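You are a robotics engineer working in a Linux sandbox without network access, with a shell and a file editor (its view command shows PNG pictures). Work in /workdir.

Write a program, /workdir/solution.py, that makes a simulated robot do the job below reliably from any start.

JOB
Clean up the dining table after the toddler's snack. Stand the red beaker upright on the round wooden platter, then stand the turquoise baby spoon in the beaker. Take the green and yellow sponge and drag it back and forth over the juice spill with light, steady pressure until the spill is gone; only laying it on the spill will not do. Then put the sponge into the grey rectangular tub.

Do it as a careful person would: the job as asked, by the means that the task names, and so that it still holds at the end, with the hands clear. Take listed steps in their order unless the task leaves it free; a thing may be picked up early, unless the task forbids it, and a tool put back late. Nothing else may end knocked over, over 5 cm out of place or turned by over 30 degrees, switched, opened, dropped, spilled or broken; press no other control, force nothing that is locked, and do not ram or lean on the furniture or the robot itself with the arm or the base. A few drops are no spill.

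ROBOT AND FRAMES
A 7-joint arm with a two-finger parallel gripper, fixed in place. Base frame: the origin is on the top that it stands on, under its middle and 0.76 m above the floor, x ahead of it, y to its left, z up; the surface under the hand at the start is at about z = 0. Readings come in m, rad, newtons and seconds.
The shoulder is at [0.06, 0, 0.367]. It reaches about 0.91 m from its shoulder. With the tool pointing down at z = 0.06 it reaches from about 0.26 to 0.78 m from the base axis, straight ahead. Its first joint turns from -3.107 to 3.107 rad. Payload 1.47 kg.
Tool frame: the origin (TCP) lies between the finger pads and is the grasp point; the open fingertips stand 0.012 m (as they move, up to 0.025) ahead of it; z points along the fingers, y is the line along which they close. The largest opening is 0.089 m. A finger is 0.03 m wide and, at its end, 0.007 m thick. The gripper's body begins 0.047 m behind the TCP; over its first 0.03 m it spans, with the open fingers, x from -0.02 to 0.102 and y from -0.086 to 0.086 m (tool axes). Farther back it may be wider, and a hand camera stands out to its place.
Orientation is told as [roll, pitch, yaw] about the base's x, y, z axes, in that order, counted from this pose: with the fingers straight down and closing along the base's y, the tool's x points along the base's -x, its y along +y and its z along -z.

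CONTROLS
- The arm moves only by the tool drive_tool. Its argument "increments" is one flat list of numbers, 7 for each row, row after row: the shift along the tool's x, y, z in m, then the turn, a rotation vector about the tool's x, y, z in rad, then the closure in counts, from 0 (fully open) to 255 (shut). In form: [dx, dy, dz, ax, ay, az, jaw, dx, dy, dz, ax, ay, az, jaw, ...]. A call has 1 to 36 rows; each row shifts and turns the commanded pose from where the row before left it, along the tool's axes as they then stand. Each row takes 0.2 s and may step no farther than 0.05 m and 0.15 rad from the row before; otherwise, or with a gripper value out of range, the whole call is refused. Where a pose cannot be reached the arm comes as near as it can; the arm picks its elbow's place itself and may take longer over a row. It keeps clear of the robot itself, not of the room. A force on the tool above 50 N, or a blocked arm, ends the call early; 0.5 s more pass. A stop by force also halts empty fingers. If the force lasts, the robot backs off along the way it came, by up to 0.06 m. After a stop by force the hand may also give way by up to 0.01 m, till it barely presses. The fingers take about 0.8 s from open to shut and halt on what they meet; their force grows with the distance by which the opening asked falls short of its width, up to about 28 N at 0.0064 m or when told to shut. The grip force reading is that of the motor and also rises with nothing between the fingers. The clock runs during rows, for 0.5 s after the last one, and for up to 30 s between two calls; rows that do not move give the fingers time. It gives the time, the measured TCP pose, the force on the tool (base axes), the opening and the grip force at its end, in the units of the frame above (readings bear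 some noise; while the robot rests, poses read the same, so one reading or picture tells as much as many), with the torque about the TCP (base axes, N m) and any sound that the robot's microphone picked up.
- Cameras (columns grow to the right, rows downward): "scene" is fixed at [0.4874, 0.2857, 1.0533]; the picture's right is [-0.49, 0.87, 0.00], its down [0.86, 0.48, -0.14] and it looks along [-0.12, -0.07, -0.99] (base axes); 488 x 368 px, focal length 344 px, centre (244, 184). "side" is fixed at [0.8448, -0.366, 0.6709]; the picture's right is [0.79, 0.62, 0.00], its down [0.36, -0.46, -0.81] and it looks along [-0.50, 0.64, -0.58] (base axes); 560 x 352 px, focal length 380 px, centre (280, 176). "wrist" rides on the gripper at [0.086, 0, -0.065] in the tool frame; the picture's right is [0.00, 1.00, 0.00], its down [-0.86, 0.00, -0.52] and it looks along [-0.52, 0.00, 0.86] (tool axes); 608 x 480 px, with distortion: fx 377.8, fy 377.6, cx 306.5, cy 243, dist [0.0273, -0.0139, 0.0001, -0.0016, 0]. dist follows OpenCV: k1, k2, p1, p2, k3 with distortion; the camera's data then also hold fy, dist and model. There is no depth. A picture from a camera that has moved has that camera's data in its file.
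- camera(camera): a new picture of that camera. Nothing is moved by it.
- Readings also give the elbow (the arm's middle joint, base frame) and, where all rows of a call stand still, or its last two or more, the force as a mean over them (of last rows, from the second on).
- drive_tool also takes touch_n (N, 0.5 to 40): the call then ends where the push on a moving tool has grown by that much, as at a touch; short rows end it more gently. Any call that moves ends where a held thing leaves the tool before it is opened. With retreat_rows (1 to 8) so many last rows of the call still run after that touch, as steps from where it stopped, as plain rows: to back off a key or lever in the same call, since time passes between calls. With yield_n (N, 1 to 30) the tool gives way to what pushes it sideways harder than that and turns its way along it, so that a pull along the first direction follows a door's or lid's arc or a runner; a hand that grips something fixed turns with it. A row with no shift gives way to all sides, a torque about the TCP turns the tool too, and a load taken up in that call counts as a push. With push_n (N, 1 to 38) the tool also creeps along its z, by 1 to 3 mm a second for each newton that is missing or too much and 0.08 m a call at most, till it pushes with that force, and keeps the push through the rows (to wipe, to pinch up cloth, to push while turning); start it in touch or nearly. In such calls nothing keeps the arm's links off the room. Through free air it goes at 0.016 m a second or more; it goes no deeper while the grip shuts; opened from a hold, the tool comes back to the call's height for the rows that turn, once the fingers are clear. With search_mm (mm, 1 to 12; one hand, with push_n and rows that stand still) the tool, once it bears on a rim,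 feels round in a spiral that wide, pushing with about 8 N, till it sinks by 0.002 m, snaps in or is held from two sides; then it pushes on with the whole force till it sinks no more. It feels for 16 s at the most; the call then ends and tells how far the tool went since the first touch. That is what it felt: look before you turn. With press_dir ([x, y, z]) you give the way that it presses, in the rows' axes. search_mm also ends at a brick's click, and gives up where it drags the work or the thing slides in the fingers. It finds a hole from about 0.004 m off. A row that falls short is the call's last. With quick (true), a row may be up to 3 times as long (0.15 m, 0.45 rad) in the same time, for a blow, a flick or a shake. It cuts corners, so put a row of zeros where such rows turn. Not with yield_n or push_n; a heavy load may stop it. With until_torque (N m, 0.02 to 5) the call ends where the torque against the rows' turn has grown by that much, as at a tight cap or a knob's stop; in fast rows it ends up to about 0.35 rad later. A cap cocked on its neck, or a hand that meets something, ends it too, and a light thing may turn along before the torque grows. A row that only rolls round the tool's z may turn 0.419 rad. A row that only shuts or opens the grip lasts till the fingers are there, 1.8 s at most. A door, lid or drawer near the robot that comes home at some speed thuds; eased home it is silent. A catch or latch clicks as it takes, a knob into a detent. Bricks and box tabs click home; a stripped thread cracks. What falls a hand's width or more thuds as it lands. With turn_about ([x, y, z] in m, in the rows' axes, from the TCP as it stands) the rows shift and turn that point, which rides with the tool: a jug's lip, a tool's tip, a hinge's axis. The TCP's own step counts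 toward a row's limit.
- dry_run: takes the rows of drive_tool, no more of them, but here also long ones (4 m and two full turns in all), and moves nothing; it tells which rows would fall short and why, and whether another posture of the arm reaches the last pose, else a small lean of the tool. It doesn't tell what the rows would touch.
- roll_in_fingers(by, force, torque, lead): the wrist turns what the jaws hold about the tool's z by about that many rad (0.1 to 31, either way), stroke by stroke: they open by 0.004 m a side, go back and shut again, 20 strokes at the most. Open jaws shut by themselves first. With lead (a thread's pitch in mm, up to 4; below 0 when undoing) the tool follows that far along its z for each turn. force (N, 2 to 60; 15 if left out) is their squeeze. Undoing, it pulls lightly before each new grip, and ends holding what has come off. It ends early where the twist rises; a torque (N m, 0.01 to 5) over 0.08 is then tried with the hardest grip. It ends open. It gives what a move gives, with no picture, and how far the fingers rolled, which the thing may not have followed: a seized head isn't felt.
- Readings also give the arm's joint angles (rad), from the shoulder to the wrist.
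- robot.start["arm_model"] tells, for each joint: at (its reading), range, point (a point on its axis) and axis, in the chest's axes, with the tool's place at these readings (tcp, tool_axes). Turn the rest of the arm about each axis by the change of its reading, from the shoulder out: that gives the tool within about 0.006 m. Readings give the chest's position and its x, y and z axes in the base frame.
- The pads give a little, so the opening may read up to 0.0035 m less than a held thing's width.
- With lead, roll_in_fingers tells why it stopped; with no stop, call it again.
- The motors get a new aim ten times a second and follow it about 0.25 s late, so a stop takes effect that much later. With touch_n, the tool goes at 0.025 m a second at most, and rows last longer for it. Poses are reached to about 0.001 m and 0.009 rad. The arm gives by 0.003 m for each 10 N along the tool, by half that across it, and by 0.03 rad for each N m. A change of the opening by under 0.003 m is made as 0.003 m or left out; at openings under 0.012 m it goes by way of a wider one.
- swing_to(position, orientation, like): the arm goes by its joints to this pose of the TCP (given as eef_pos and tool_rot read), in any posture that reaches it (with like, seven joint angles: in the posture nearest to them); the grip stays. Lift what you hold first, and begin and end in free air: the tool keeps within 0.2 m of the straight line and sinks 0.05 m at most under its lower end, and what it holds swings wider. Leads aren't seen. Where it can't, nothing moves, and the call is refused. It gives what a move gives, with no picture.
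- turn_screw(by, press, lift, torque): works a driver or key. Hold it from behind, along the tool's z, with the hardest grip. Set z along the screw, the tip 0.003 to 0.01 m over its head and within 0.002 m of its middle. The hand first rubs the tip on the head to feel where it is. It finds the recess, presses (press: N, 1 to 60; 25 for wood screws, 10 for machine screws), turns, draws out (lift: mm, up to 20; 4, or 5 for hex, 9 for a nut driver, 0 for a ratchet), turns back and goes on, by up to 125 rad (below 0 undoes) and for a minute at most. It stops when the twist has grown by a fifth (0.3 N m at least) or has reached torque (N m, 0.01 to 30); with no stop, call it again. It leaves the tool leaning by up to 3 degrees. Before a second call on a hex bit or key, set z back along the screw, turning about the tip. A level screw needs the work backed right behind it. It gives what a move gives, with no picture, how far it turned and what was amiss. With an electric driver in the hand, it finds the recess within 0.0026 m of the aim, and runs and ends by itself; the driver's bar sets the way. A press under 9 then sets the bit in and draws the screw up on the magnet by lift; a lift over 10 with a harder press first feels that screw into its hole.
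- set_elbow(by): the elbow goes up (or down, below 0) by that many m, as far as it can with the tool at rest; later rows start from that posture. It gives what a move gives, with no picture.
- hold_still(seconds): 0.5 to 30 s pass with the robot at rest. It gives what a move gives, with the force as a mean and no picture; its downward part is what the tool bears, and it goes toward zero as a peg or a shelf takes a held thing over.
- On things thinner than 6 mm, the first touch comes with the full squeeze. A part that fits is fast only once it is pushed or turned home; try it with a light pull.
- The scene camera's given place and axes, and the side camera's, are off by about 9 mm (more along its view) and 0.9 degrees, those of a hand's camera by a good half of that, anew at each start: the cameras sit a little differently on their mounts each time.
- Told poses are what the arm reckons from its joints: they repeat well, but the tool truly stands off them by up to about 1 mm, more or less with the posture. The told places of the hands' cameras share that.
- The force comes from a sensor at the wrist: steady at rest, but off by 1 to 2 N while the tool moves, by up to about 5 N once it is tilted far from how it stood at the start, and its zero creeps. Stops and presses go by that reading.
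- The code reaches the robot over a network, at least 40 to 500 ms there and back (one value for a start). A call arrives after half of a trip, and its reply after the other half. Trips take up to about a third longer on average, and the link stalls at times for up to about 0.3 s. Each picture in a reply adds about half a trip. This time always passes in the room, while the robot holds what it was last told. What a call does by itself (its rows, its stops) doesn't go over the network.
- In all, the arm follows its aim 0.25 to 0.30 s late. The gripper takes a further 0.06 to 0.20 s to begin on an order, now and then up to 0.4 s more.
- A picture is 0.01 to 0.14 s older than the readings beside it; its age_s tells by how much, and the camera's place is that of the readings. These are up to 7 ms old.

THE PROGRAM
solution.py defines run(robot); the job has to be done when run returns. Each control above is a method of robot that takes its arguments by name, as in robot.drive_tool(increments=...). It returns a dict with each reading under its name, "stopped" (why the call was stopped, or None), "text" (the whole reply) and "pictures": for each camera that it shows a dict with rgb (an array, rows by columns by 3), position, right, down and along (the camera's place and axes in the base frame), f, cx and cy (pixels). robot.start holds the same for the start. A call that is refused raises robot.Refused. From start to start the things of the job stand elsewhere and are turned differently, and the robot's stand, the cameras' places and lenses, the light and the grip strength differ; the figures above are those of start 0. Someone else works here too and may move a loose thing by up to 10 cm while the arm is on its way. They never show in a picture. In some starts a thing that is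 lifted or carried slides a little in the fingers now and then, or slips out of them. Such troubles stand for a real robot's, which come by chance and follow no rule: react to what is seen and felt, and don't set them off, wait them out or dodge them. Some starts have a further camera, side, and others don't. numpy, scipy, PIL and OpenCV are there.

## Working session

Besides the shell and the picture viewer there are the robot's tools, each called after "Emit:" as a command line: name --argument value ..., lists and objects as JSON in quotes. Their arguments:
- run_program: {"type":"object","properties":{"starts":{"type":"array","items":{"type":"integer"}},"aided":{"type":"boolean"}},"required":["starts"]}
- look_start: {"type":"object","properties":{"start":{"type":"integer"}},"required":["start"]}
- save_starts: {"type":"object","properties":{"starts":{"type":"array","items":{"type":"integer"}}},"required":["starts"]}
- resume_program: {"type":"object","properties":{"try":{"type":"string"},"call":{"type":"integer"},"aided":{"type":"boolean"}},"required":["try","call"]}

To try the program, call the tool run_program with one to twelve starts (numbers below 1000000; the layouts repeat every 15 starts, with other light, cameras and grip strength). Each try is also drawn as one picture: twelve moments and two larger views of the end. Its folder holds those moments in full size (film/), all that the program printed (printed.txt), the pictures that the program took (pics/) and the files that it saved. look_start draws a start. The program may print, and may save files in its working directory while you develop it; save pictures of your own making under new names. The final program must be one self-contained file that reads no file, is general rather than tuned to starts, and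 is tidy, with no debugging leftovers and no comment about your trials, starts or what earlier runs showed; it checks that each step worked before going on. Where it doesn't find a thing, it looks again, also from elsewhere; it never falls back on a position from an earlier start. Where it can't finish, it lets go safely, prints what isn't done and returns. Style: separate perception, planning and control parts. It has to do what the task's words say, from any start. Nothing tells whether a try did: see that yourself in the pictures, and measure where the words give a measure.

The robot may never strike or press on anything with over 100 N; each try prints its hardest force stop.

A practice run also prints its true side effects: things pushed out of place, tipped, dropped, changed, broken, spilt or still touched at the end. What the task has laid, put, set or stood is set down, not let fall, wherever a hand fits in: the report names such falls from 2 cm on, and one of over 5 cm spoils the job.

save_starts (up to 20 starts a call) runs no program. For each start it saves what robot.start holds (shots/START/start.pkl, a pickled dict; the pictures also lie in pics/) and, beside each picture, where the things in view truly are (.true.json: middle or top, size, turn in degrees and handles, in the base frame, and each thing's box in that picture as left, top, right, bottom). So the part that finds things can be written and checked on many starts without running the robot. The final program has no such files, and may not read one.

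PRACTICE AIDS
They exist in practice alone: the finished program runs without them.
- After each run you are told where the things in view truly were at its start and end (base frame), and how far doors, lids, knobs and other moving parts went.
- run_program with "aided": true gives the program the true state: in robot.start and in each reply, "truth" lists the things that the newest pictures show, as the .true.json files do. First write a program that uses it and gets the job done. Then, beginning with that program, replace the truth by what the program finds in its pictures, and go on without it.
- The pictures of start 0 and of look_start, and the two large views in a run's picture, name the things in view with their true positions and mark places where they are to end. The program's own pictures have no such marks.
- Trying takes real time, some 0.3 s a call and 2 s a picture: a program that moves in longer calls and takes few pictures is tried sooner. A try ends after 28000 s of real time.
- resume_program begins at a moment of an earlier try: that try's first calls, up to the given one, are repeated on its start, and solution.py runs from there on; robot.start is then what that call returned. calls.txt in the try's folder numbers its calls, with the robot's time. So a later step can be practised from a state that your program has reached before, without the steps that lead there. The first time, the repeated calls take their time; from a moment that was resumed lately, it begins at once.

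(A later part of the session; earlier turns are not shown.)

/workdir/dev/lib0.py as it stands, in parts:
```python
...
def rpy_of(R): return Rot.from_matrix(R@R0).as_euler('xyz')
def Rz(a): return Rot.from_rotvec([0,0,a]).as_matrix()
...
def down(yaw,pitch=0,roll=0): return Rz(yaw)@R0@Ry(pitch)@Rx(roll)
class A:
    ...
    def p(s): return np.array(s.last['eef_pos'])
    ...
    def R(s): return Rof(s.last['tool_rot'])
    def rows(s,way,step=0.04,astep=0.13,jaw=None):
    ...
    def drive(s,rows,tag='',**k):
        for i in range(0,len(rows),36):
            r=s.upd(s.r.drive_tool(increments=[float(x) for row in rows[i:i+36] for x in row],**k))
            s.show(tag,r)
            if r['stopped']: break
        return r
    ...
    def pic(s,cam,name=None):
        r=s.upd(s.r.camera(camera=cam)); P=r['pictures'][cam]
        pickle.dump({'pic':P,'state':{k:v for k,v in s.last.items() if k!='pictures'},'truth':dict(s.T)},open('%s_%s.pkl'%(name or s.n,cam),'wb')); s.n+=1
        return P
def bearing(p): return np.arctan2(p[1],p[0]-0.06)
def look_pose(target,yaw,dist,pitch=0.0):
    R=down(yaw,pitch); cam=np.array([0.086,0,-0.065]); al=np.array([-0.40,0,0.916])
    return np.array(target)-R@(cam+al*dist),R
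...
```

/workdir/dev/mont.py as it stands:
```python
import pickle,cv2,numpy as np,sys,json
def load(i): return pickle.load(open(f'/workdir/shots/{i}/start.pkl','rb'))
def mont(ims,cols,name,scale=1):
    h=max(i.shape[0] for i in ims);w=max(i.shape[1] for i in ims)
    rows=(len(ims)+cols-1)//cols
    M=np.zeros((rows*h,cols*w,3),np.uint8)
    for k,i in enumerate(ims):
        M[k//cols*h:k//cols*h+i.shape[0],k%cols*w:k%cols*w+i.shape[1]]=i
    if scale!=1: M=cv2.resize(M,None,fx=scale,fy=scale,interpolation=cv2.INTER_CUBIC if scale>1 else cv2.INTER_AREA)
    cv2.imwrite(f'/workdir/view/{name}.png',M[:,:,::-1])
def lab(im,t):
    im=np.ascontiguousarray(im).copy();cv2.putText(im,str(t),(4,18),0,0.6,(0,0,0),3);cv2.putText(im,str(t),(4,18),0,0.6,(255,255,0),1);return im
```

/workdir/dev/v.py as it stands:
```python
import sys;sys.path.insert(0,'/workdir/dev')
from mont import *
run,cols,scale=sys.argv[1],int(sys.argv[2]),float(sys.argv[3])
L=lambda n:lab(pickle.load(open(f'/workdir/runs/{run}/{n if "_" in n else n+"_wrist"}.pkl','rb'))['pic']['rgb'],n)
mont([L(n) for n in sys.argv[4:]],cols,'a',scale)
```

```bash
cd /workdir; head -36 runs/006_start4/printed.txt | sed 's/would fall short: //' | cut -c1-215; python3 dev/v.py 006_start4 4 0.55 p1 p3 w0 w1a w1 w2 w3 t0 t2 t3 t4 t5
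```

```text
go t 3.3 p [0.3433, -0.0706, 0.2639] rot [0.005, 0.001, -1.326] F [-0.3, -0.2, -0.1] w 0.0888 ff 0.1  ['row 12 (row 12: joint 2, 7 at its end (1 is at the shoulder); short by 0.037 m and 0.122 rad)']
grip255 t 5.1 p [0.3434, -0.0702, 0.264] rot [0.005, 0.003, -1.326] F [-0.3, -0.2, 0.0] w 0.0 ff 22.3  
DRY [[0.13, 0.215, 0.2], [0.13, 0.215, 0.1]] row 1, 2, 3 (row 1: joint 2, 7 at its end (1 is at the shoulder); short by 0.291 m and 0.244 rad; no clear posture reaches the last pose from here)
DRY [[0.3, 0.19, 0.105], [0.1, 0.19, 0.105]] row 1, 2, 3 (row 1: joint 2, 7 at its end (1 is at the shoulder); short by 0.27 m and 0.244 rad; no clear posture reaches the last pose from here)
DRY [[0.3, 0.19, 0.03], [0.1, 0.19, 0.03]] row 1, 2, 3 (row 1: joint 2, 7 at its end (1 is at the shoulder); short by 0.27 m and 0.244 rad; no clear posture reaches the last pose from here)
DRY [[0.3, 0.19, 0.03], [0.1, 0.19, 0.03]] row 1, 2, 3 (row 1: joint 2, 7 at its end (1 is at the shoulder); short by 0.27 m and 0.244 rad; no clear posture reaches the last pose from here)
DRY [[0.36, 0.0, 0.03], [0.1, 0.0, 0.03]] row 1, 2 (row 1: joint 2, 7 at its end (1 is at the shoulder); short by 0.243 m and 0.244 rad; no clear posture reaches the last pose from here)
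DRY [[0.36, 0.0, 0.13], [0.1, 0.0, 0.13]] row 1, 2 (row 1: joint 2, 7 at its end (1 is at the shoulder); short by 0.151 m and 0.262 rad; no clear posture reaches the last pose from here)
DRY [[0.36, 0.0, 0.25], [0.1, 0.0, 0.25]] row 1, 2 (row 1: joint 2, 7 at its end (1 is at the shoulder); short by 0.073 m and 0.244 rad; no clear posture reaches the last pose from here)
grip0 t 9.1 p [0.3434, -0.0702, 0.2639] rot [0.005, 0.003, -1.326] F [-0.2, -0.2, 0.0] w 0.0888 ff 0.1  
DRY [[0.3, 0.19, 0.03], [0.1, 0.19, 0.03]] row 1, 2, 3 (row 1: joint 2, 7 at its end (1 is at the shoulder); short by 0.27 m and 0.244 rad; no clear posture reaches the last pose from here)
{'name': 'sponge', 'centre': [0.357, 0.047, 0.016], 'corners': [[0.318, 0.085, 0.017], [0.337, -0.003, 0.029], [0.396, 0.01, 0.003], [0.376, 0.098, 0.003]], 'top_z': 0.032} -4.499744058026918
go t 14.9 p [0.3641, 0.0138, 0.2087] rot [0.009, -0.002, 1.786] F [-0.1, -0.1, 0.1] w 0.0888 ff 0.0  
go t 17.8 p [0.355, 0.0558, 0.0927] rot [-0.002, 0.388, 1.779] F [0.8, 0.2, -0.3] w 0.0776 ff 0.1  
go t 19.7 p [0.356, 0.056, 0.0342] rot [-0.003, 0.386, 1.779] F [0.7, -0.1, -0.4] w 0.0776 ff 0.2  
grip77 t 21.1 p [0.3559, 0.056, 0.0347] rot [-0.003, 0.384, 1.779] F [0.4, 0.2, 0.4] w 0.0624 ff 1.6  
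grip91 t 22.3 p [0.3558, 0.0562, 0.0353] rot [-0.003, 0.384, 1.779] F [0.5, 0.5, 2.1] w 0.056 ff 4.1  
grip103 t 23.5 p [0.3558, 0.0563, 0.0351] rot [-0.003, 0.384, 1.779] F [0.4, 0.3, 2.8] w 0.0536 ff 5.4  
grip114 t 25.3 p [0.3559, 0.0563, 0.0354] rot [-0.005, 0.386, 1.779] F [0.5, 0.3, 3.0] w 0.0508 ff 5.2  
grip125 t 27.1 p [0.3558, 0.056, 0.0358] rot [-0.004, 0.379, 1.781] F [0.7, 0.6, 3.5] w 0.0476 ff 6.4  
grip140 t 28.9 p [0.3557, 0.0563, 0.0362] rot [-0.002, 0.386, 1.78] F [0.5, 0.4, 4.2] w 0.0428 ff 7.9  
grip111 t 31.5 p [0.3561, 0.0564, 0.037] rot [0.0, 0.386, 1.782] F [0.7, 0.1, 1.4] w 0.0508 ff 5.0  
go t 33.9 p [0.3541, 0.0552, 0.1308] rot [-0.004, 0.382, 1.784] F [0.8, 0.2, -0.7] w 0.0512 ff 4.2  
{'name': 'sponge', 'centre': [0.357, 0.046, 0.108], 'corners': [[0.317, 0.081, 0.096], [0.336, -0.004, 0.096], [0.396, 0.009, 0.096], [0.377, 0.095, 0.096]], 'top_z': 0.126}
go t 37.1 p [0.6023, -0.2448, 0.1518] rot [0.002, 0.381, 2.428] F [0.0, -0.1, -1.1] w 0.0512 ff 5.1  
go t 39.0 p [0.6001, -0.2446, 0.0457] rot [0.002, 0.382, 2.424] F [0.0, -0.2, -0.7] w 0.0512 ff 4.6  
touch t 40.8 p [0.601, -0.2445, 0.0379] rot [0.004, 0.382, 2.426] F [0.1, -0.1, 0.1] w 0.0516 ff 5.1 stopped in row 5: the force on the tool  
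hold t 42.1 p [0.601, -0.2445, 0.0379] rot [0.004, 0.382, 2.426] F [0.1, -0.2, 0.1] w 0.0516 ff 4.5  
wipe t 45.3 p [0.6011, -0.2437, 0.0334] rot [-0.005, 0.388, 2.422] F [-2.0, 1.7, 4.0] w 0.052 ff 6.2  
{'name': 'sponge', 'centre': [0.608, -0.249, 0.016], 'corners': [[0.593, -0.197, 0.004], [0.554, -0.243, 0.003], [0.622, -0.301, 0.028], [0.661, -0.255, 0.029]], 'top_z': 0.032}
hold t 46.6 p [0.6011, -0.2438, 0.0334] rot [-0.005, 0.388, 2.422] F [-2.2, 1.9, 3.9] w 0.052 ff 5.9  
go t 48.7 p [0.5323, -0.1869, 0.1517] rot [0.002, 0.382, 2.427] F [0.4, 0.0, -1.1] w 0.0512 ff 4.0  
go t 50.7 p [0.6031, -0.2436, 0.0447] rot [0.0, 0.384, 2.428] F [0.1, -0.1, -0.8] w 0.0512 ff 4.4  
touch t 52.5 p [0.602, -0.244, 0.038] rot [0.001, 0.382, 2.428] F [0.2, 0.0, 0.1] w 0.0516 ff 5.1 stopped in row 5: the force on the tool  
hold t 53.8 p [0.6021, -0.244, 0.0382] rot [0.002, 0.384, 2.428] F [0.1, 0.1, 0.0] w 0.0516 ff 4.9  
wipe t 57.0 p [0.6016, -0.2434, 0.0332] rot [-0.009, 0.382, 2.424] F [-2.0, 2.3, 4.5] w 0.052 ff 6.8  
```

View /workdir/view/a.png

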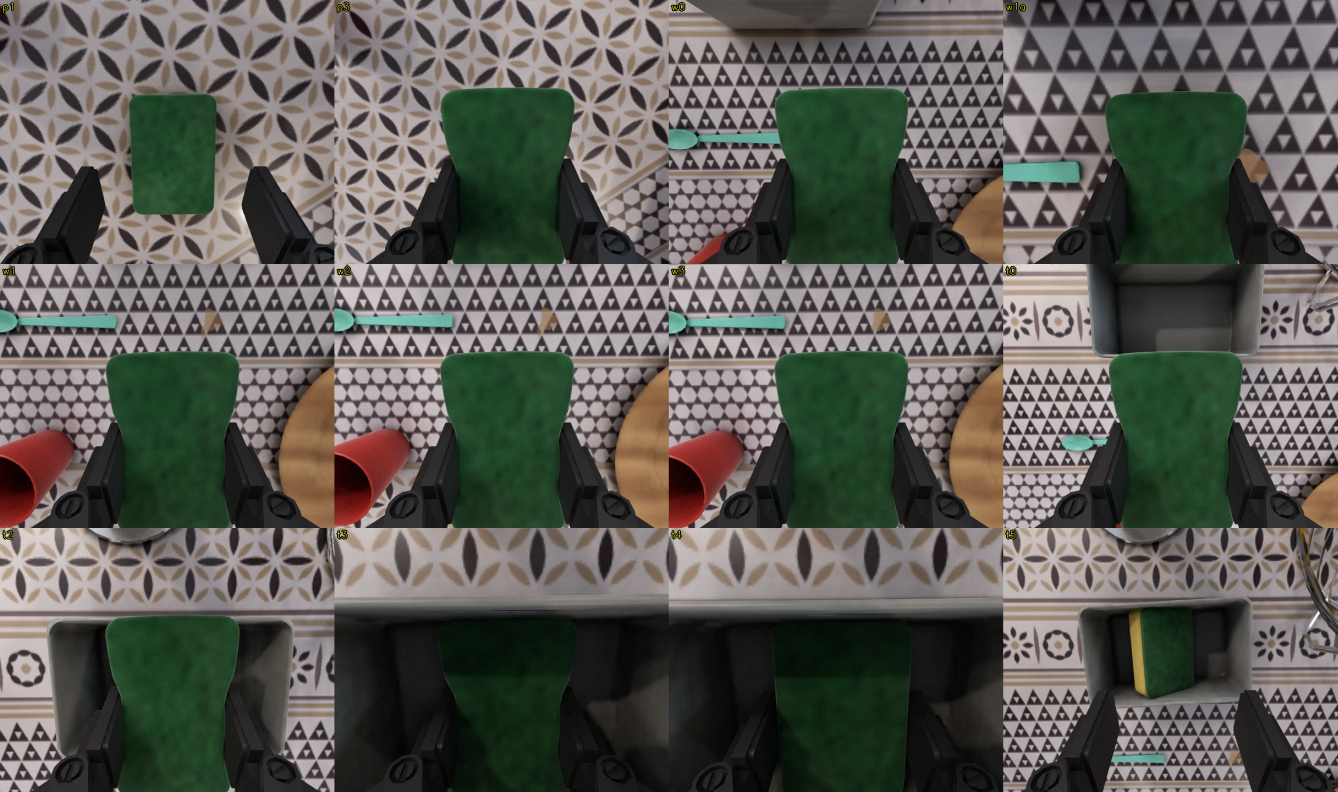

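```bash
cd /workdir; mkdir -p parts
cat dev/lib0.py > solution.py; cat >> solution.py <<'E'
def wrap(a): return (a+np.pi)%(2*np.pi)-np.pi
def ori(h,pitch=0): return down(h-np.pi,pitch)
def split(p,R,near=0):
    b=bearing(p); z=R[:,2]; ax=np.cross([0,0,-1.],z); n=np.linalg.norm(ax)
    lean=ax/max(n,1e-9)*np.arctan2(n,-z[2]); x=Rot.from_rotvec(-lean).apply(R[:,0])
    return np.r_[b,np.hypot(p[0]-.06,p[1]),p[2],near+wrap(np.arctan2(x[1],x[0])-b-near),Rz(-b)@lean]
def join(v):
    b,r,z,tw=v[:4]
    return np.array([.06+r*np.cos(b),r*np.sin(b),z]),Rot.from_rotvec(Rz(b)@v[4:]).as_matrix()@ori(b+tw)
def run(robot):
    a=A(robot); T=a.T; a.show=lambda *x:None
    cmd=[a.p,a.R]; errs=[]
    def go(p,R):
        u=split(*cmd,-a.last['joint angles'][6]); v=split(p,R)
        way=[join(u+(v-u)*t) for t in np.linspace(0,1,7)[1:]]
        keep=a.last; a.last={'eef_pos':cmd[0],'tool_rot':rpy_of(cmd[1])}; rows=a.rows(way); a.last=keep
        r=a.drive(rows); cmd[:]=p,R
        e=np.linalg.norm(a.p-p); errs.append((round(e*1000,1),round(Rot.from_matrix(a.R.T@R).magnitude()*1000)))
        if r['stopped'] or any(k.startswith('out of') for k in r): print('SHORT',p,r['text'][-330:-110]); cmd[:]=a.p,a.R
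    def look(name,t,z,tw,pitch,d):
        t=np.array([t[0],t[1],z]); go(*look_pose(t,bearing(t)+tw-np.pi,d,pitch)); a.pic('wrist',name)
    a.pic('scene','a')
    b,pl,sp,m,t=[np.array(T[k]['centre']) for k in ('red beaker','wooden platter','baby spoon','sponge','sink caddy')]
    ya=np.radians(T['baby spoon']['yaw']); s=np.array([np.cos(ya),np.sin(ya),0]); q=sp-0.13*s; n=np.array([s[1],-s[0],0])
    look('c0',b,0,-0.7,0.1,0.34); look('c1',b,0,0.0,0.3,0.36); look('c2',b,0,0.7,0.1,0.34); look('c3',b,0,0.0,0.0,0.27)
    look('pl',pl,0,0.0,0.15,0.38); a.pic('scene','b')
    look('p0',m,0,0.0,-0.15,0.33); look('p1',m,0,0.6,-0.15,0.27)
    look('s0',sp,0,wrap(ya-bearing(sp)),0.3,0.28)
    look('w0',q,0,0.0,0.35,0.30)
    look('t0',t,0.09,wrap(ya-np.pi/2-bearing(t)),0.6,0.25); look('t1',t,0.09,wrap(ya-np.pi/2-bearing(t)),0.42,0.19)
    print(' '.join('%s/%s'%e for e in errs), a.last['joint angles'])
E
```

```text
(no output)
```

Emit:
run_program --starts '[0,1,2,3,4,5,6,7,8,9,11,14]' --aided true

```text
start 0: the program ran to its end; ended at 39 s after 24 calls; force stops 0; side effects: none; picture: runs/007_start0/film.png
truly, at the start (base frame, m): red beaker middle [0.234, 0.365, 0.043], turned 134.0 degrees; wooden platter middle [0.51, 0.075, 0.01], turned 134.0 degrees; baby spoon middle [0.35, 0.461, 0.003], turned 134.0 degrees; sponge middle [0.192, 0.194, 0.016]; sink caddy middle [0.535, 0.513, 0.045], turned 134.0 degrees
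truly, at the end (base frame, m): red beaker middle [0.234, 0.365, 0.043], turned 134.0 degrees; wooden platter middle [0.51, 0.075, 0.01], turned 134.0 degrees; baby spoon middle [0.35, 0.461, 0.003], turned 134.0 degrees; sponge middle [0.192, 0.194, 0.016]; sink caddy middle [0.535, 0.513, 0.045], turned 134.0 degrees; kitchen roll middle [0.649, 0.677, 0.12], turned 134.0 degrees; kitchen roll holder middle [0.649, 0.677, 0.139], turned 159.0 degrees; bunch of bananas middle [0.843, 0.456, 0.24], turned 130.0 degrees; wire fruit stand middle [0.823, 0.421, 0.216], turned -174.0 degrees; avocado middle [0.834, 0.431, 0.049], turned -119.0 degrees; used kitchen roll middle [0.859, 0.483, 0.249], turned -30.0 degrees
0.9/4 0.8/5 0.2/4 0.7/5 0.6/5 0.6/4 0.9/6 0.4/3 0.9/4 1.1/2 0.7/2 [1.222, 0.586, -0.396, 1.881, 0.48, 0.323, -0.264]

start 1: the program ran to its end; ended at 35 s after 24 calls; force stops 0; side effects: none; picture: runs/007_start1/film.png
truly, at the start (base frame, m): red beaker middle [0.133, 0.361, 0.043], turned 137.0 degrees; wooden platter middle [0.427, 0.09, 0.01], turned 137.0 degrees; baby spoon middle [0.242, 0.465, 0.003], turned 137.0 degrees; sponge middle [0.233, 0.198, 0.016]; sink caddy middle [0.424, 0.529, 0.045], turned 137.0 degrees; bunch of bananas middle [0.735, 0.492, 0.24], turned 134.0 degrees; wire fruit stand middle [0.717, 0.455, 0.216], turned -171.0 degrees
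truly, at the end (base frame, m): red beaker middle [0.133, 0.361, 0.043], turned 137.0 degrees; wooden platter middle [0.427, 0.09, 0.01], turned 137.0 degrees; baby spoon middle [0.242, 0.465, 0.003], turned 137.0 degrees; sponge middle [0.233, 0.198, 0.016]; sink caddy middle [0.424, 0.529, 0.045], turned 137.0 degrees; kitchen roll middle [0.526, 0.699, 0.12], turned 137.0 degrees; kitchen roll holder middle [0.526, 0.699, 0.139], turned 162.0 degrees; bunch of bananas middle [0.735, 0.492, 0.24], turned 134.0 degrees; wire fruit stand middle [0.717, 0.455, 0.216], turned -171.0 degrees; used kitchen roll middle [0.748, 0.52, 0.249], turned -27.0 degrees; avocado middle [0.727, 0.466, 0.049], turned -116.0 degrees
0.6/6 0.5/6 0.7/2 0.7/4 0.8/6 1.4/4 1.0/6 0.4/2 0.8/5 1.1/8 0.6/4 [0.709, 0.415, 0.253, 2.101, -0.585, 0.26, 0.637]

start 2: the program ran to its end; ended at 33 s after 24 calls; force stops 0; side effects: none; picture: runs/007_start2/film.png
truly, at the start (base frame, m): red beaker middle [0.467, 0.394, 0.043], turned 86.0 degrees; wooden platter middle [0.439, -0.005, 0.01], turned 86.0 degrees; baby spoon middle [0.616, 0.374, 0.003], turned 86.0 degrees; sponge middle [0.263, 0.278, 0.016]; sink caddy middle [0.779, 0.273, 0.045], turned 86.0 degrees
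truly, at the end (base frame, m): red beaker middle [0.467, 0.394, 0.043], turned 86.0 degrees; wooden platter middle [0.439, -0.005, 0.01], turned 86.0 degrees; baby spoon middle [0.616, 0.374, 0.003], turned 86.0 degrees; sponge middle [0.263, 0.278, 0.016]; sink caddy middle [0.779, 0.273, 0.045], turned 86.0 degrees; kitchen roll middle [0.976, 0.299, 0.12], turned 86.0 degrees; kitchen roll holder middle [0.976, 0.299, 0.139], turned 111.0 degrees; bunch of bananas middle [0.945, 0.007, 0.24], turned 82.0 degrees; wire fruit stand middle [0.905, -0.002, 0.216], turned 138.0 degrees; used kitchen roll middle [0.976, 0.014, 0.249], turned -78.0 degrees; avocado middle [0.92, -0.003, 0.049], turned -167.0 degrees
0.7/2 0.7/3 0.7/2 0.6/4 0.5/7 1.3/3 0.7/4 1.3/6 0.6/7 1.0/2 0.9/2 [1.073, 1.059, -0.929, 1.4, 0.838, 0.707, 0.108]

start 3: the program ran to its end; ended at 31 s after 24 calls; force stops 0; side effects: none; picture: runs/007_start3/film.png
truly, at the start (base frame, m): red beaker middle [0.473, -0.316, 0.043], turned 7.0 degrees; wooden platter middle [0.076, -0.365, 0.01], turned 7.0 degrees; baby spoon middle [0.481, -0.467, 0.003], turned 7.0 degrees; sponge middle [0.344, -0.084, 0.016]; sink caddy middle [0.412, -0.646, 0.045], turned 7.0 degrees
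truly, at the end (base frame, m): red beaker middle [0.473, -0.316, 0.043], turned 7.0 degrees; wooden platter middle [0.076, -0.365, 0.01], turned 7.0 degrees; baby spoon middle [0.481, -0.467, 0.003], turned 7.0 degrees; sponge middle [0.344, -0.084, 0.016]; sink caddy middle [0.412, -0.646, 0.045], turned 7.0 degrees; kitchen roll middle [0.475, -0.835, 0.12], turned 7.0 degrees; kitchen roll holder middle [0.475, -0.835, 0.139], turned 32.0 degrees; bunch of bananas middle [0.182, -0.859, 0.24], turned 3.0 degrees; wire fruit stand middle [0.166, -0.822, 0.216], turned 59.0 degrees; avocado middle [0.168, -0.837, 0.049], turned 114.0 degrees; used kitchen roll middle [0.195, -0.888, 0.249], turned -157.0 degrees
1.0/2 0.5/6 0.6/2 0.6/5 0.6/3 0.9/4 0.8/4 1.0/3 0.4/3 1.1/5 0.6/5 [-0.737, 0.698, -0.325, 1.662, 0.033, 0.436, 0.471]

start 4: the program ran to its end; ended at 36 s after 24 calls; force stops 0; side effects: none; picture: runs/007_start4/film.png
truly, at the start (base frame, m): red beaker middle [0.589, -0.042, 0.043], turned 49.0 degrees; wooden platter middle [0.327, -0.344, 0.01], turned 49.0 degrees; baby spoon middle [0.696, -0.148, 0.003], turned 49.0 degrees; sponge middle [0.357, 0.047, 0.016]; sink caddy middle [0.765, -0.327, 0.045], turned 49.0 degrees
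truly, at the end (base frame, m): red beaker middle [0.589, -0.042, 0.043], turned 49.0 degrees; wooden platter middle [0.327, -0.344, 0.01], turned 49.0 degrees; baby spoon middle [0.696, -0.148, 0.003], turned 49.0 degrees; sponge middle [0.357, 0.047, 0.016]; sink caddy middle [0.765, -0.327, 0.045], turned 49.0 degrees; kitchen roll middle [0.939, -0.425, 0.12], turned 49.0 degrees; kitchen roll holder middle [0.939, -0.425, 0.139], turned 74.0 degrees; bunch of bananas middle [0.738, -0.639, 0.24], turned 45.0 degrees; wire fruit stand middle [0.701, -0.622, 0.216], turned 101.0 degrees; used kitchen roll middle [0.767, -0.652, 0.249], turned -115.0 degrees; avocado middle [0.712, -0.632, 0.049], turned 156.0 degrees
1.3/6 0.9/5 0.9/5 1.1/2 0.6/3 1.1/4 0.9/3 1.7/2 0.8/3 0.7/5 1.0/6 [-0.302, 0.794, -0.119, 1.454, -0.124, 0.503, 0.449]

start 5: the program ran to its end; ended at 29 s after 24 calls; force stops 0; side effects: none; picture: runs/007_start5/film.png
truly, at the start (base frame, m): red beaker middle [0.165, 0.402, 0.043], turned 138.0 degrees; wooden platter middle [0.464, 0.137, 0.01], turned 138.0 degrees; baby spoon middle [0.272, 0.508, 0.003], turned 138.0 degrees; sponge middle [0.201, 0.169, 0.016]; sink caddy middle [0.452, 0.575, 0.045], turned 138.0 degrees
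truly, at the end (base frame, m): red beaker middle [0.165, 0.402, 0.043], turned 138.0 degrees; wooden platter middle [0.464, 0.137, 0.01], turned 138.0 degrees; baby spoon middle [0.272, 0.508, 0.003], turned 138.0 degrees; sponge middle [0.201, 0.169, 0.016]; sink caddy middle [0.452, 0.575, 0.045], turned 138.0 degrees; kitchen roll middle [0.551, 0.748, 0.12], turned 138.0 degrees; kitchen roll holder middle [0.551, 0.748, 0.139], turned 163.0 degrees; bunch of bananas middle [0.763, 0.544, 0.24], turned 135.0 degrees; wire fruit stand middle [0.746, 0.508, 0.216], turned -170.0 degrees; avocado middle [0.756, 0.518, 0.049], turned -115.0 degrees; used kitchen roll middle [0.777, 0.573, 0.249], turned -26.0 degrees
0.8/3 0.4/3 0.8/3 0.6/4 0.8/3 0.6/4 0.6/6 0.7/4 0.7/5 1.3/2 1.1/4 [1.323, 0.564, -0.337, 1.904, 0.274, 0.298, -0.012]

start 6: the program ran to its end; ended at 43 s after 24 calls; force stops 0; side effects: none; picture: runs/007_start6/film.png
truly, at the start (base frame, m): red beaker middle [0.354, 0.011, 0.043], turned 90.0 degrees; wooden platter middle [0.353, -0.389, 0.01], turned 90.0 degrees; baby spoon middle [0.504, 0.001, 0.003], turned 90.0 degrees; sponge middle [0.158, -0.136, 0.016]; sink caddy middle [0.673, -0.09, 0.045], turned 90.0 degrees; striped baby top middle [0.536, 0.41, 0.191], its own corners [[0.654, 0.456, 0.028], [0.42, 0.461, 0.041], [0.509, 0.383, 0.225], [0.52, 0.374, 0.23]], 40% lying open
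truly, at the end (base frame, m): red beaker middle [0.354, 0.011, 0.043], turned 90.0 degrees; wooden platter middle [0.353, -0.389, 0.01], turned 90.0 degrees; baby spoon middle [0.504, 0.001, 0.003], turned 90.0 degrees; sponge middle [0.158, -0.136, 0.016]; sink caddy middle [0.673, -0.09, 0.045], turned 90.0 degrees; kitchen roll middle [0.868, -0.05, 0.12], turned 90.0 degrees; kitchen roll holder middle [0.868, -0.05, 0.139], turned 115.0 degrees; bunch of bananas middle [0.856, -0.344, 0.24], turned 86.0 degrees; wire fruit stand middle [0.818, -0.355, 0.216], turned 142.0 degrees; used kitchen roll middle [0.887, -0.335, 0.249], turned -74.0 degrees; avocado middle [0.832, -0.356, 0.049], turned -163.0 degrees
0.4/4 1.0/7 0.6/4 0.7/5 0.5/4 0.6/4 0.8/7 0.8/5 0.8/5 0.9/6 0.7/4 [2.36, -0.414, -2.574, 2.204, -0.515, 0.199, 0.185]

start 7: the program ran to its end; ended at 30 s after 24 calls; force stops 0; side effects: none; picture: runs/007_start7/film.png
truly, at the start (base frame, m): red beaker middle [0.468, -0.386, 0.043], turned 6.0 degrees; wooden platter middle [0.07, -0.426, 0.01], turned 6.0 degrees; baby spoon middle [0.474, -0.536, 0.003], turned 6.0 degrees; sponge middle [0.3, -0.143, 0.016]; sink caddy middle [0.401, -0.715, 0.045], turned 6.0 degrees
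truly, at the end (base frame, m): red beaker middle [0.468, -0.386, 0.043], turned 6.0 degrees; wooden platter middle [0.07, -0.426, 0.01], turned 6.0 degrees; baby spoon middle [0.474, -0.536, 0.003], turned 6.0 degrees; sponge middle [0.3, -0.143, 0.016]; sink caddy middle [0.401, -0.715, 0.045], turned 6.0 degrees; kitchen roll middle [0.461, -0.905, 0.12], turned 6.0 degrees; kitchen roll holder middle [0.461, -0.905, 0.139], turned 31.0 degrees; bunch of bananas middle [0.167, -0.923, 0.24], turned 2.0 degrees; wire fruit stand middle [0.152, -0.886, 0.216], turned 58.0 degrees; avocado middle [0.153, -0.9, 0.049], turned 113.0 degrees; used kitchen roll middle [0.179, -0.952, 0.249], turned -158.0 degrees
SHORT [ 0.07053872 -0.44894962  0.28976423] elbow: [0.311, -0.0321, 0.5238]
out of reach, approached as far as the arm can: row 7 (row 7: joint 1 at its end (1 is at the shoulder); short by 0.011 m and 0.017 rad)
joints allow a turn about the tool's z of: [3.665, 
0.8/3 1.1/2 0.7/2 0.3/5 217.4/423 1.5/3 1.1/6 1.4/3 0.7/6 0.6/5 0.6/6 [-1.185, 0.859, 0.157, 1.326, -0.459, 0.614, 0.693]

start 8: the program ran to its end; ended at 34 s after 24 calls; force stops 0; side effects: none; picture: runs/007_start8/film.png
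truly, at the start (base frame, m): red beaker middle [0.342, 0.464, 0.043], turned 92.0 degrees; wooden platter middle [0.354, 0.064, 0.01], turned 92.0 degrees; baby spoon middle [0.492, 0.459, 0.003], turned 92.0 degrees; sponge middle [0.147, 0.403, 0.016]; sink caddy middle [0.665, 0.374, 0.045], turned 92.0 degrees; bunch of bananas middle [0.856, 0.127, 0.24], turned 88.0 degrees; wire fruit stand middle [0.818, 0.114, 0.216], turned 144.0 degrees
truly, at the end (base frame, m): red beaker middle [0.342, 0.464, 0.043], turned 92.0 degrees; wooden platter middle [0.354, 0.064, 0.01], turned 92.0 degrees; baby spoon middle [0.492, 0.459, 0.003], turned 92.0 degrees; sponge middle [0.147, 0.403, 0.016]; sink caddy middle [0.665, 0.374, 0.045], turned 92.0 degrees; kitchen roll middle [0.858, 0.421, 0.12], turned 92.0 degrees; kitchen roll holder middle [0.858, 0.421, 0.139], turned 117.0 degrees; bunch of bananas middle [0.856, 0.127, 0.24], turned 88.0 degrees; wire fruit stand middle [0.818, 0.114, 0.216], turned 144.0 degrees; avocado middle [0.833, 0.114, 0.049], turned -161.0 degrees; used kitchen roll middle [0.886, 0.137, 0.249], turned -72.0 degrees
0.3/4 0.4/4 0.7/4 0.3/3 1.6/7 0.9/3 1.3/5 1.6/3 1.9/7 0.5/5 0.9/3 [1.304, 0.806, -0.777, 1.714, 0.52, 0.51, 0.34]

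start 9: the program ran to its end; ended at 32 s after 24 calls; force stops 0; side effects: none; picture: runs/007_start9/film.png
truly, at the start (base frame, m): red beaker middle [0.402, 0.115, 0.043], turned 92.0 degrees; wooden platter middle [0.418, -0.285, 0.01], turned 92.0 degrees; baby spoon middle [0.552, 0.111, 0.003], turned 92.0 degrees; sponge middle [0.22, -0.059, 0.016]; sink caddy middle [0.726, 0.028, 0.045], turned 92.0 degrees
truly, at the end (base frame, m): red beaker middle [0.402, 0.115, 0.043], turned 92.0 degrees; wooden platter middle [0.418, -0.285, 0.01], turned 92.0 degrees; baby spoon middle [0.552, 0.111, 0.003], turned 92.0 degrees; sponge middle [0.22, -0.059, 0.016]; sink caddy middle [0.726, 0.028, 0.045], turned 92.0 degrees; kitchen roll middle [0.919, 0.076, 0.12], turned 92.0 degrees; kitchen roll holder middle [0.919, 0.076, 0.139], turned 117.0 degrees; bunch of bananas middle [0.92, -0.217, 0.24], turned 89.0 degrees; wire fruit stand middle [0.881, -0.23, 0.216], turned 144.0 degrees; used kitchen roll middle [0.949, -0.207, 0.249], turned -72.0 degrees; avocado middle [0.896, -0.23, 0.049], turned -161.0 degrees
0.9/7 0.7/5 0.8/3 0.7/5 1.0/6 0.9/6 0.2/2 0.7/7 0.2/5 0.9/4 0.6/4 [0.478, 0.501, -0.419, 2.016, 0.567, 0.276, -0.405]

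start 11: the program ran to its end; ended at 33 s after 24 calls; force stops 0; side effects: none; picture: runs/007_start11/film.png
truly, at the start (base frame, m): red beaker middle [0.339, -0.201, 0.043], turned 45.0 degrees; wooden platter middle [0.054, -0.482, 0.01], turned 45.0 degrees; baby spoon middle [0.437, -0.315, 0.003], turned 45.0 degrees; sponge middle [0.142, -0.176, 0.016]; sink caddy middle [0.492, -0.499, 0.045], turned 45.0 degrees
truly, at the end (base frame, m): red beaker middle [0.339, -0.201, 0.043], turned 45.0 degrees; wooden platter middle [0.054, -0.482, 0.01], turned 45.0 degrees; baby spoon middle [0.437, -0.315, 0.003], turned 45.0 degrees; sponge middle [0.142, -0.176, 0.016]; sink caddy middle [0.492, -0.499, 0.045], turned 45.0 degrees; kitchen roll middle [0.658, -0.61, 0.12], turned 45.0 degrees; kitchen roll holder middle [0.658, -0.61, 0.139], turned 70.0 degrees; bunch of bananas middle [0.441, -0.808, 0.24], turned 41.0 degrees; wire fruit stand middle [0.405, -0.789, 0.216], turned 97.0 degrees; avocado middle [0.415, -0.799, 0.049], turned 152.0 degrees; used kitchen roll middle [0.468, -0.823, 0.249], turned -119.0 degrees
0.3/4 0.8/3 0.6/6 0.8/7 0.3/6 0.5/3 1.1/3 1.1/4 0.8/8 1.3/5 0.6/6 [-0.564, 0.461, -0.281, 2.046, 0.492, 0.258, -0.456]

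start 14: the program ran to its end; ended at 30 s after 24 calls; force stops 0; side effects: none; picture: runs/007_start14/film.png
truly, at the start (base frame, m): red beaker middle [0.495, -0.283, 0.043], turned 6.0 degrees; wooden platter middle [0.097, -0.324, 0.01], turned 6.0 degrees; baby spoon middle [0.501, -0.433, 0.003], turned 6.0 degrees; sponge middle [0.345, -0.04, 0.016]; sink caddy middle [0.428, -0.612, 0.045], turned 6.0 degrees; bunch of bananas middle [0.195, -0.82, 0.24], turned 2.0 degrees
truly, at the end (base frame, m): red beaker middle [0.495, -0.283, 0.043], turned 6.0 degrees; wooden platter middle [0.097, -0.324, 0.01], turned 6.0 degrees; baby spoon middle [0.501, -0.433, 0.003], turned 6.0 degrees; sponge middle [0.345, -0.04, 0.016]; sink caddy middle [0.428, -0.612, 0.045], turned 6.0 degrees; kitchen roll holder middle [0.488, -0.801, 0.139], turned 31.0 degrees; bunch of bananas middle [0.195, -0.82, 0.24], turned 2.0 degrees; wire fruit stand middle [0.179, -0.783, 0.216], turned 58.0 degrees; avocado middle [0.18, -0.797, 0.049], turned 113.0 degrees; used kitchen roll middle [0.207, -0.849, 0.249], turned -158.0 degrees
1.2/1 0.9/7 0.7/3 0.8/3 1.1/4 1.1/3 1.0/5 1.3/4 0.9/4 1.2/2 1.4/4 [-0.724, 0.632, -0.271, 1.749, -0.134, 0.424, 0.661]
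```

```bash
cd /workdir
cat > dev/v2.py <<'E'
import sys,glob;sys.path.insert(0,'/workdir/dev')
from mont import *
fs=sorted(glob.glob('/workdir/runs/'+sys.argv[1]))
mont([lab(pickle.load(open(f,'rb'))['pic']['rgb'],f.split('/')[-2][9:]+' '+f.split('/')[-1][:2]) for f in fs],int(sys.argv[2]),'a',float(sys.argv[3]))
E
python3 dev/v2.py '007_*/[tw][10]_wrist.pkl' 6 0.42
```

```text
(no output)
```

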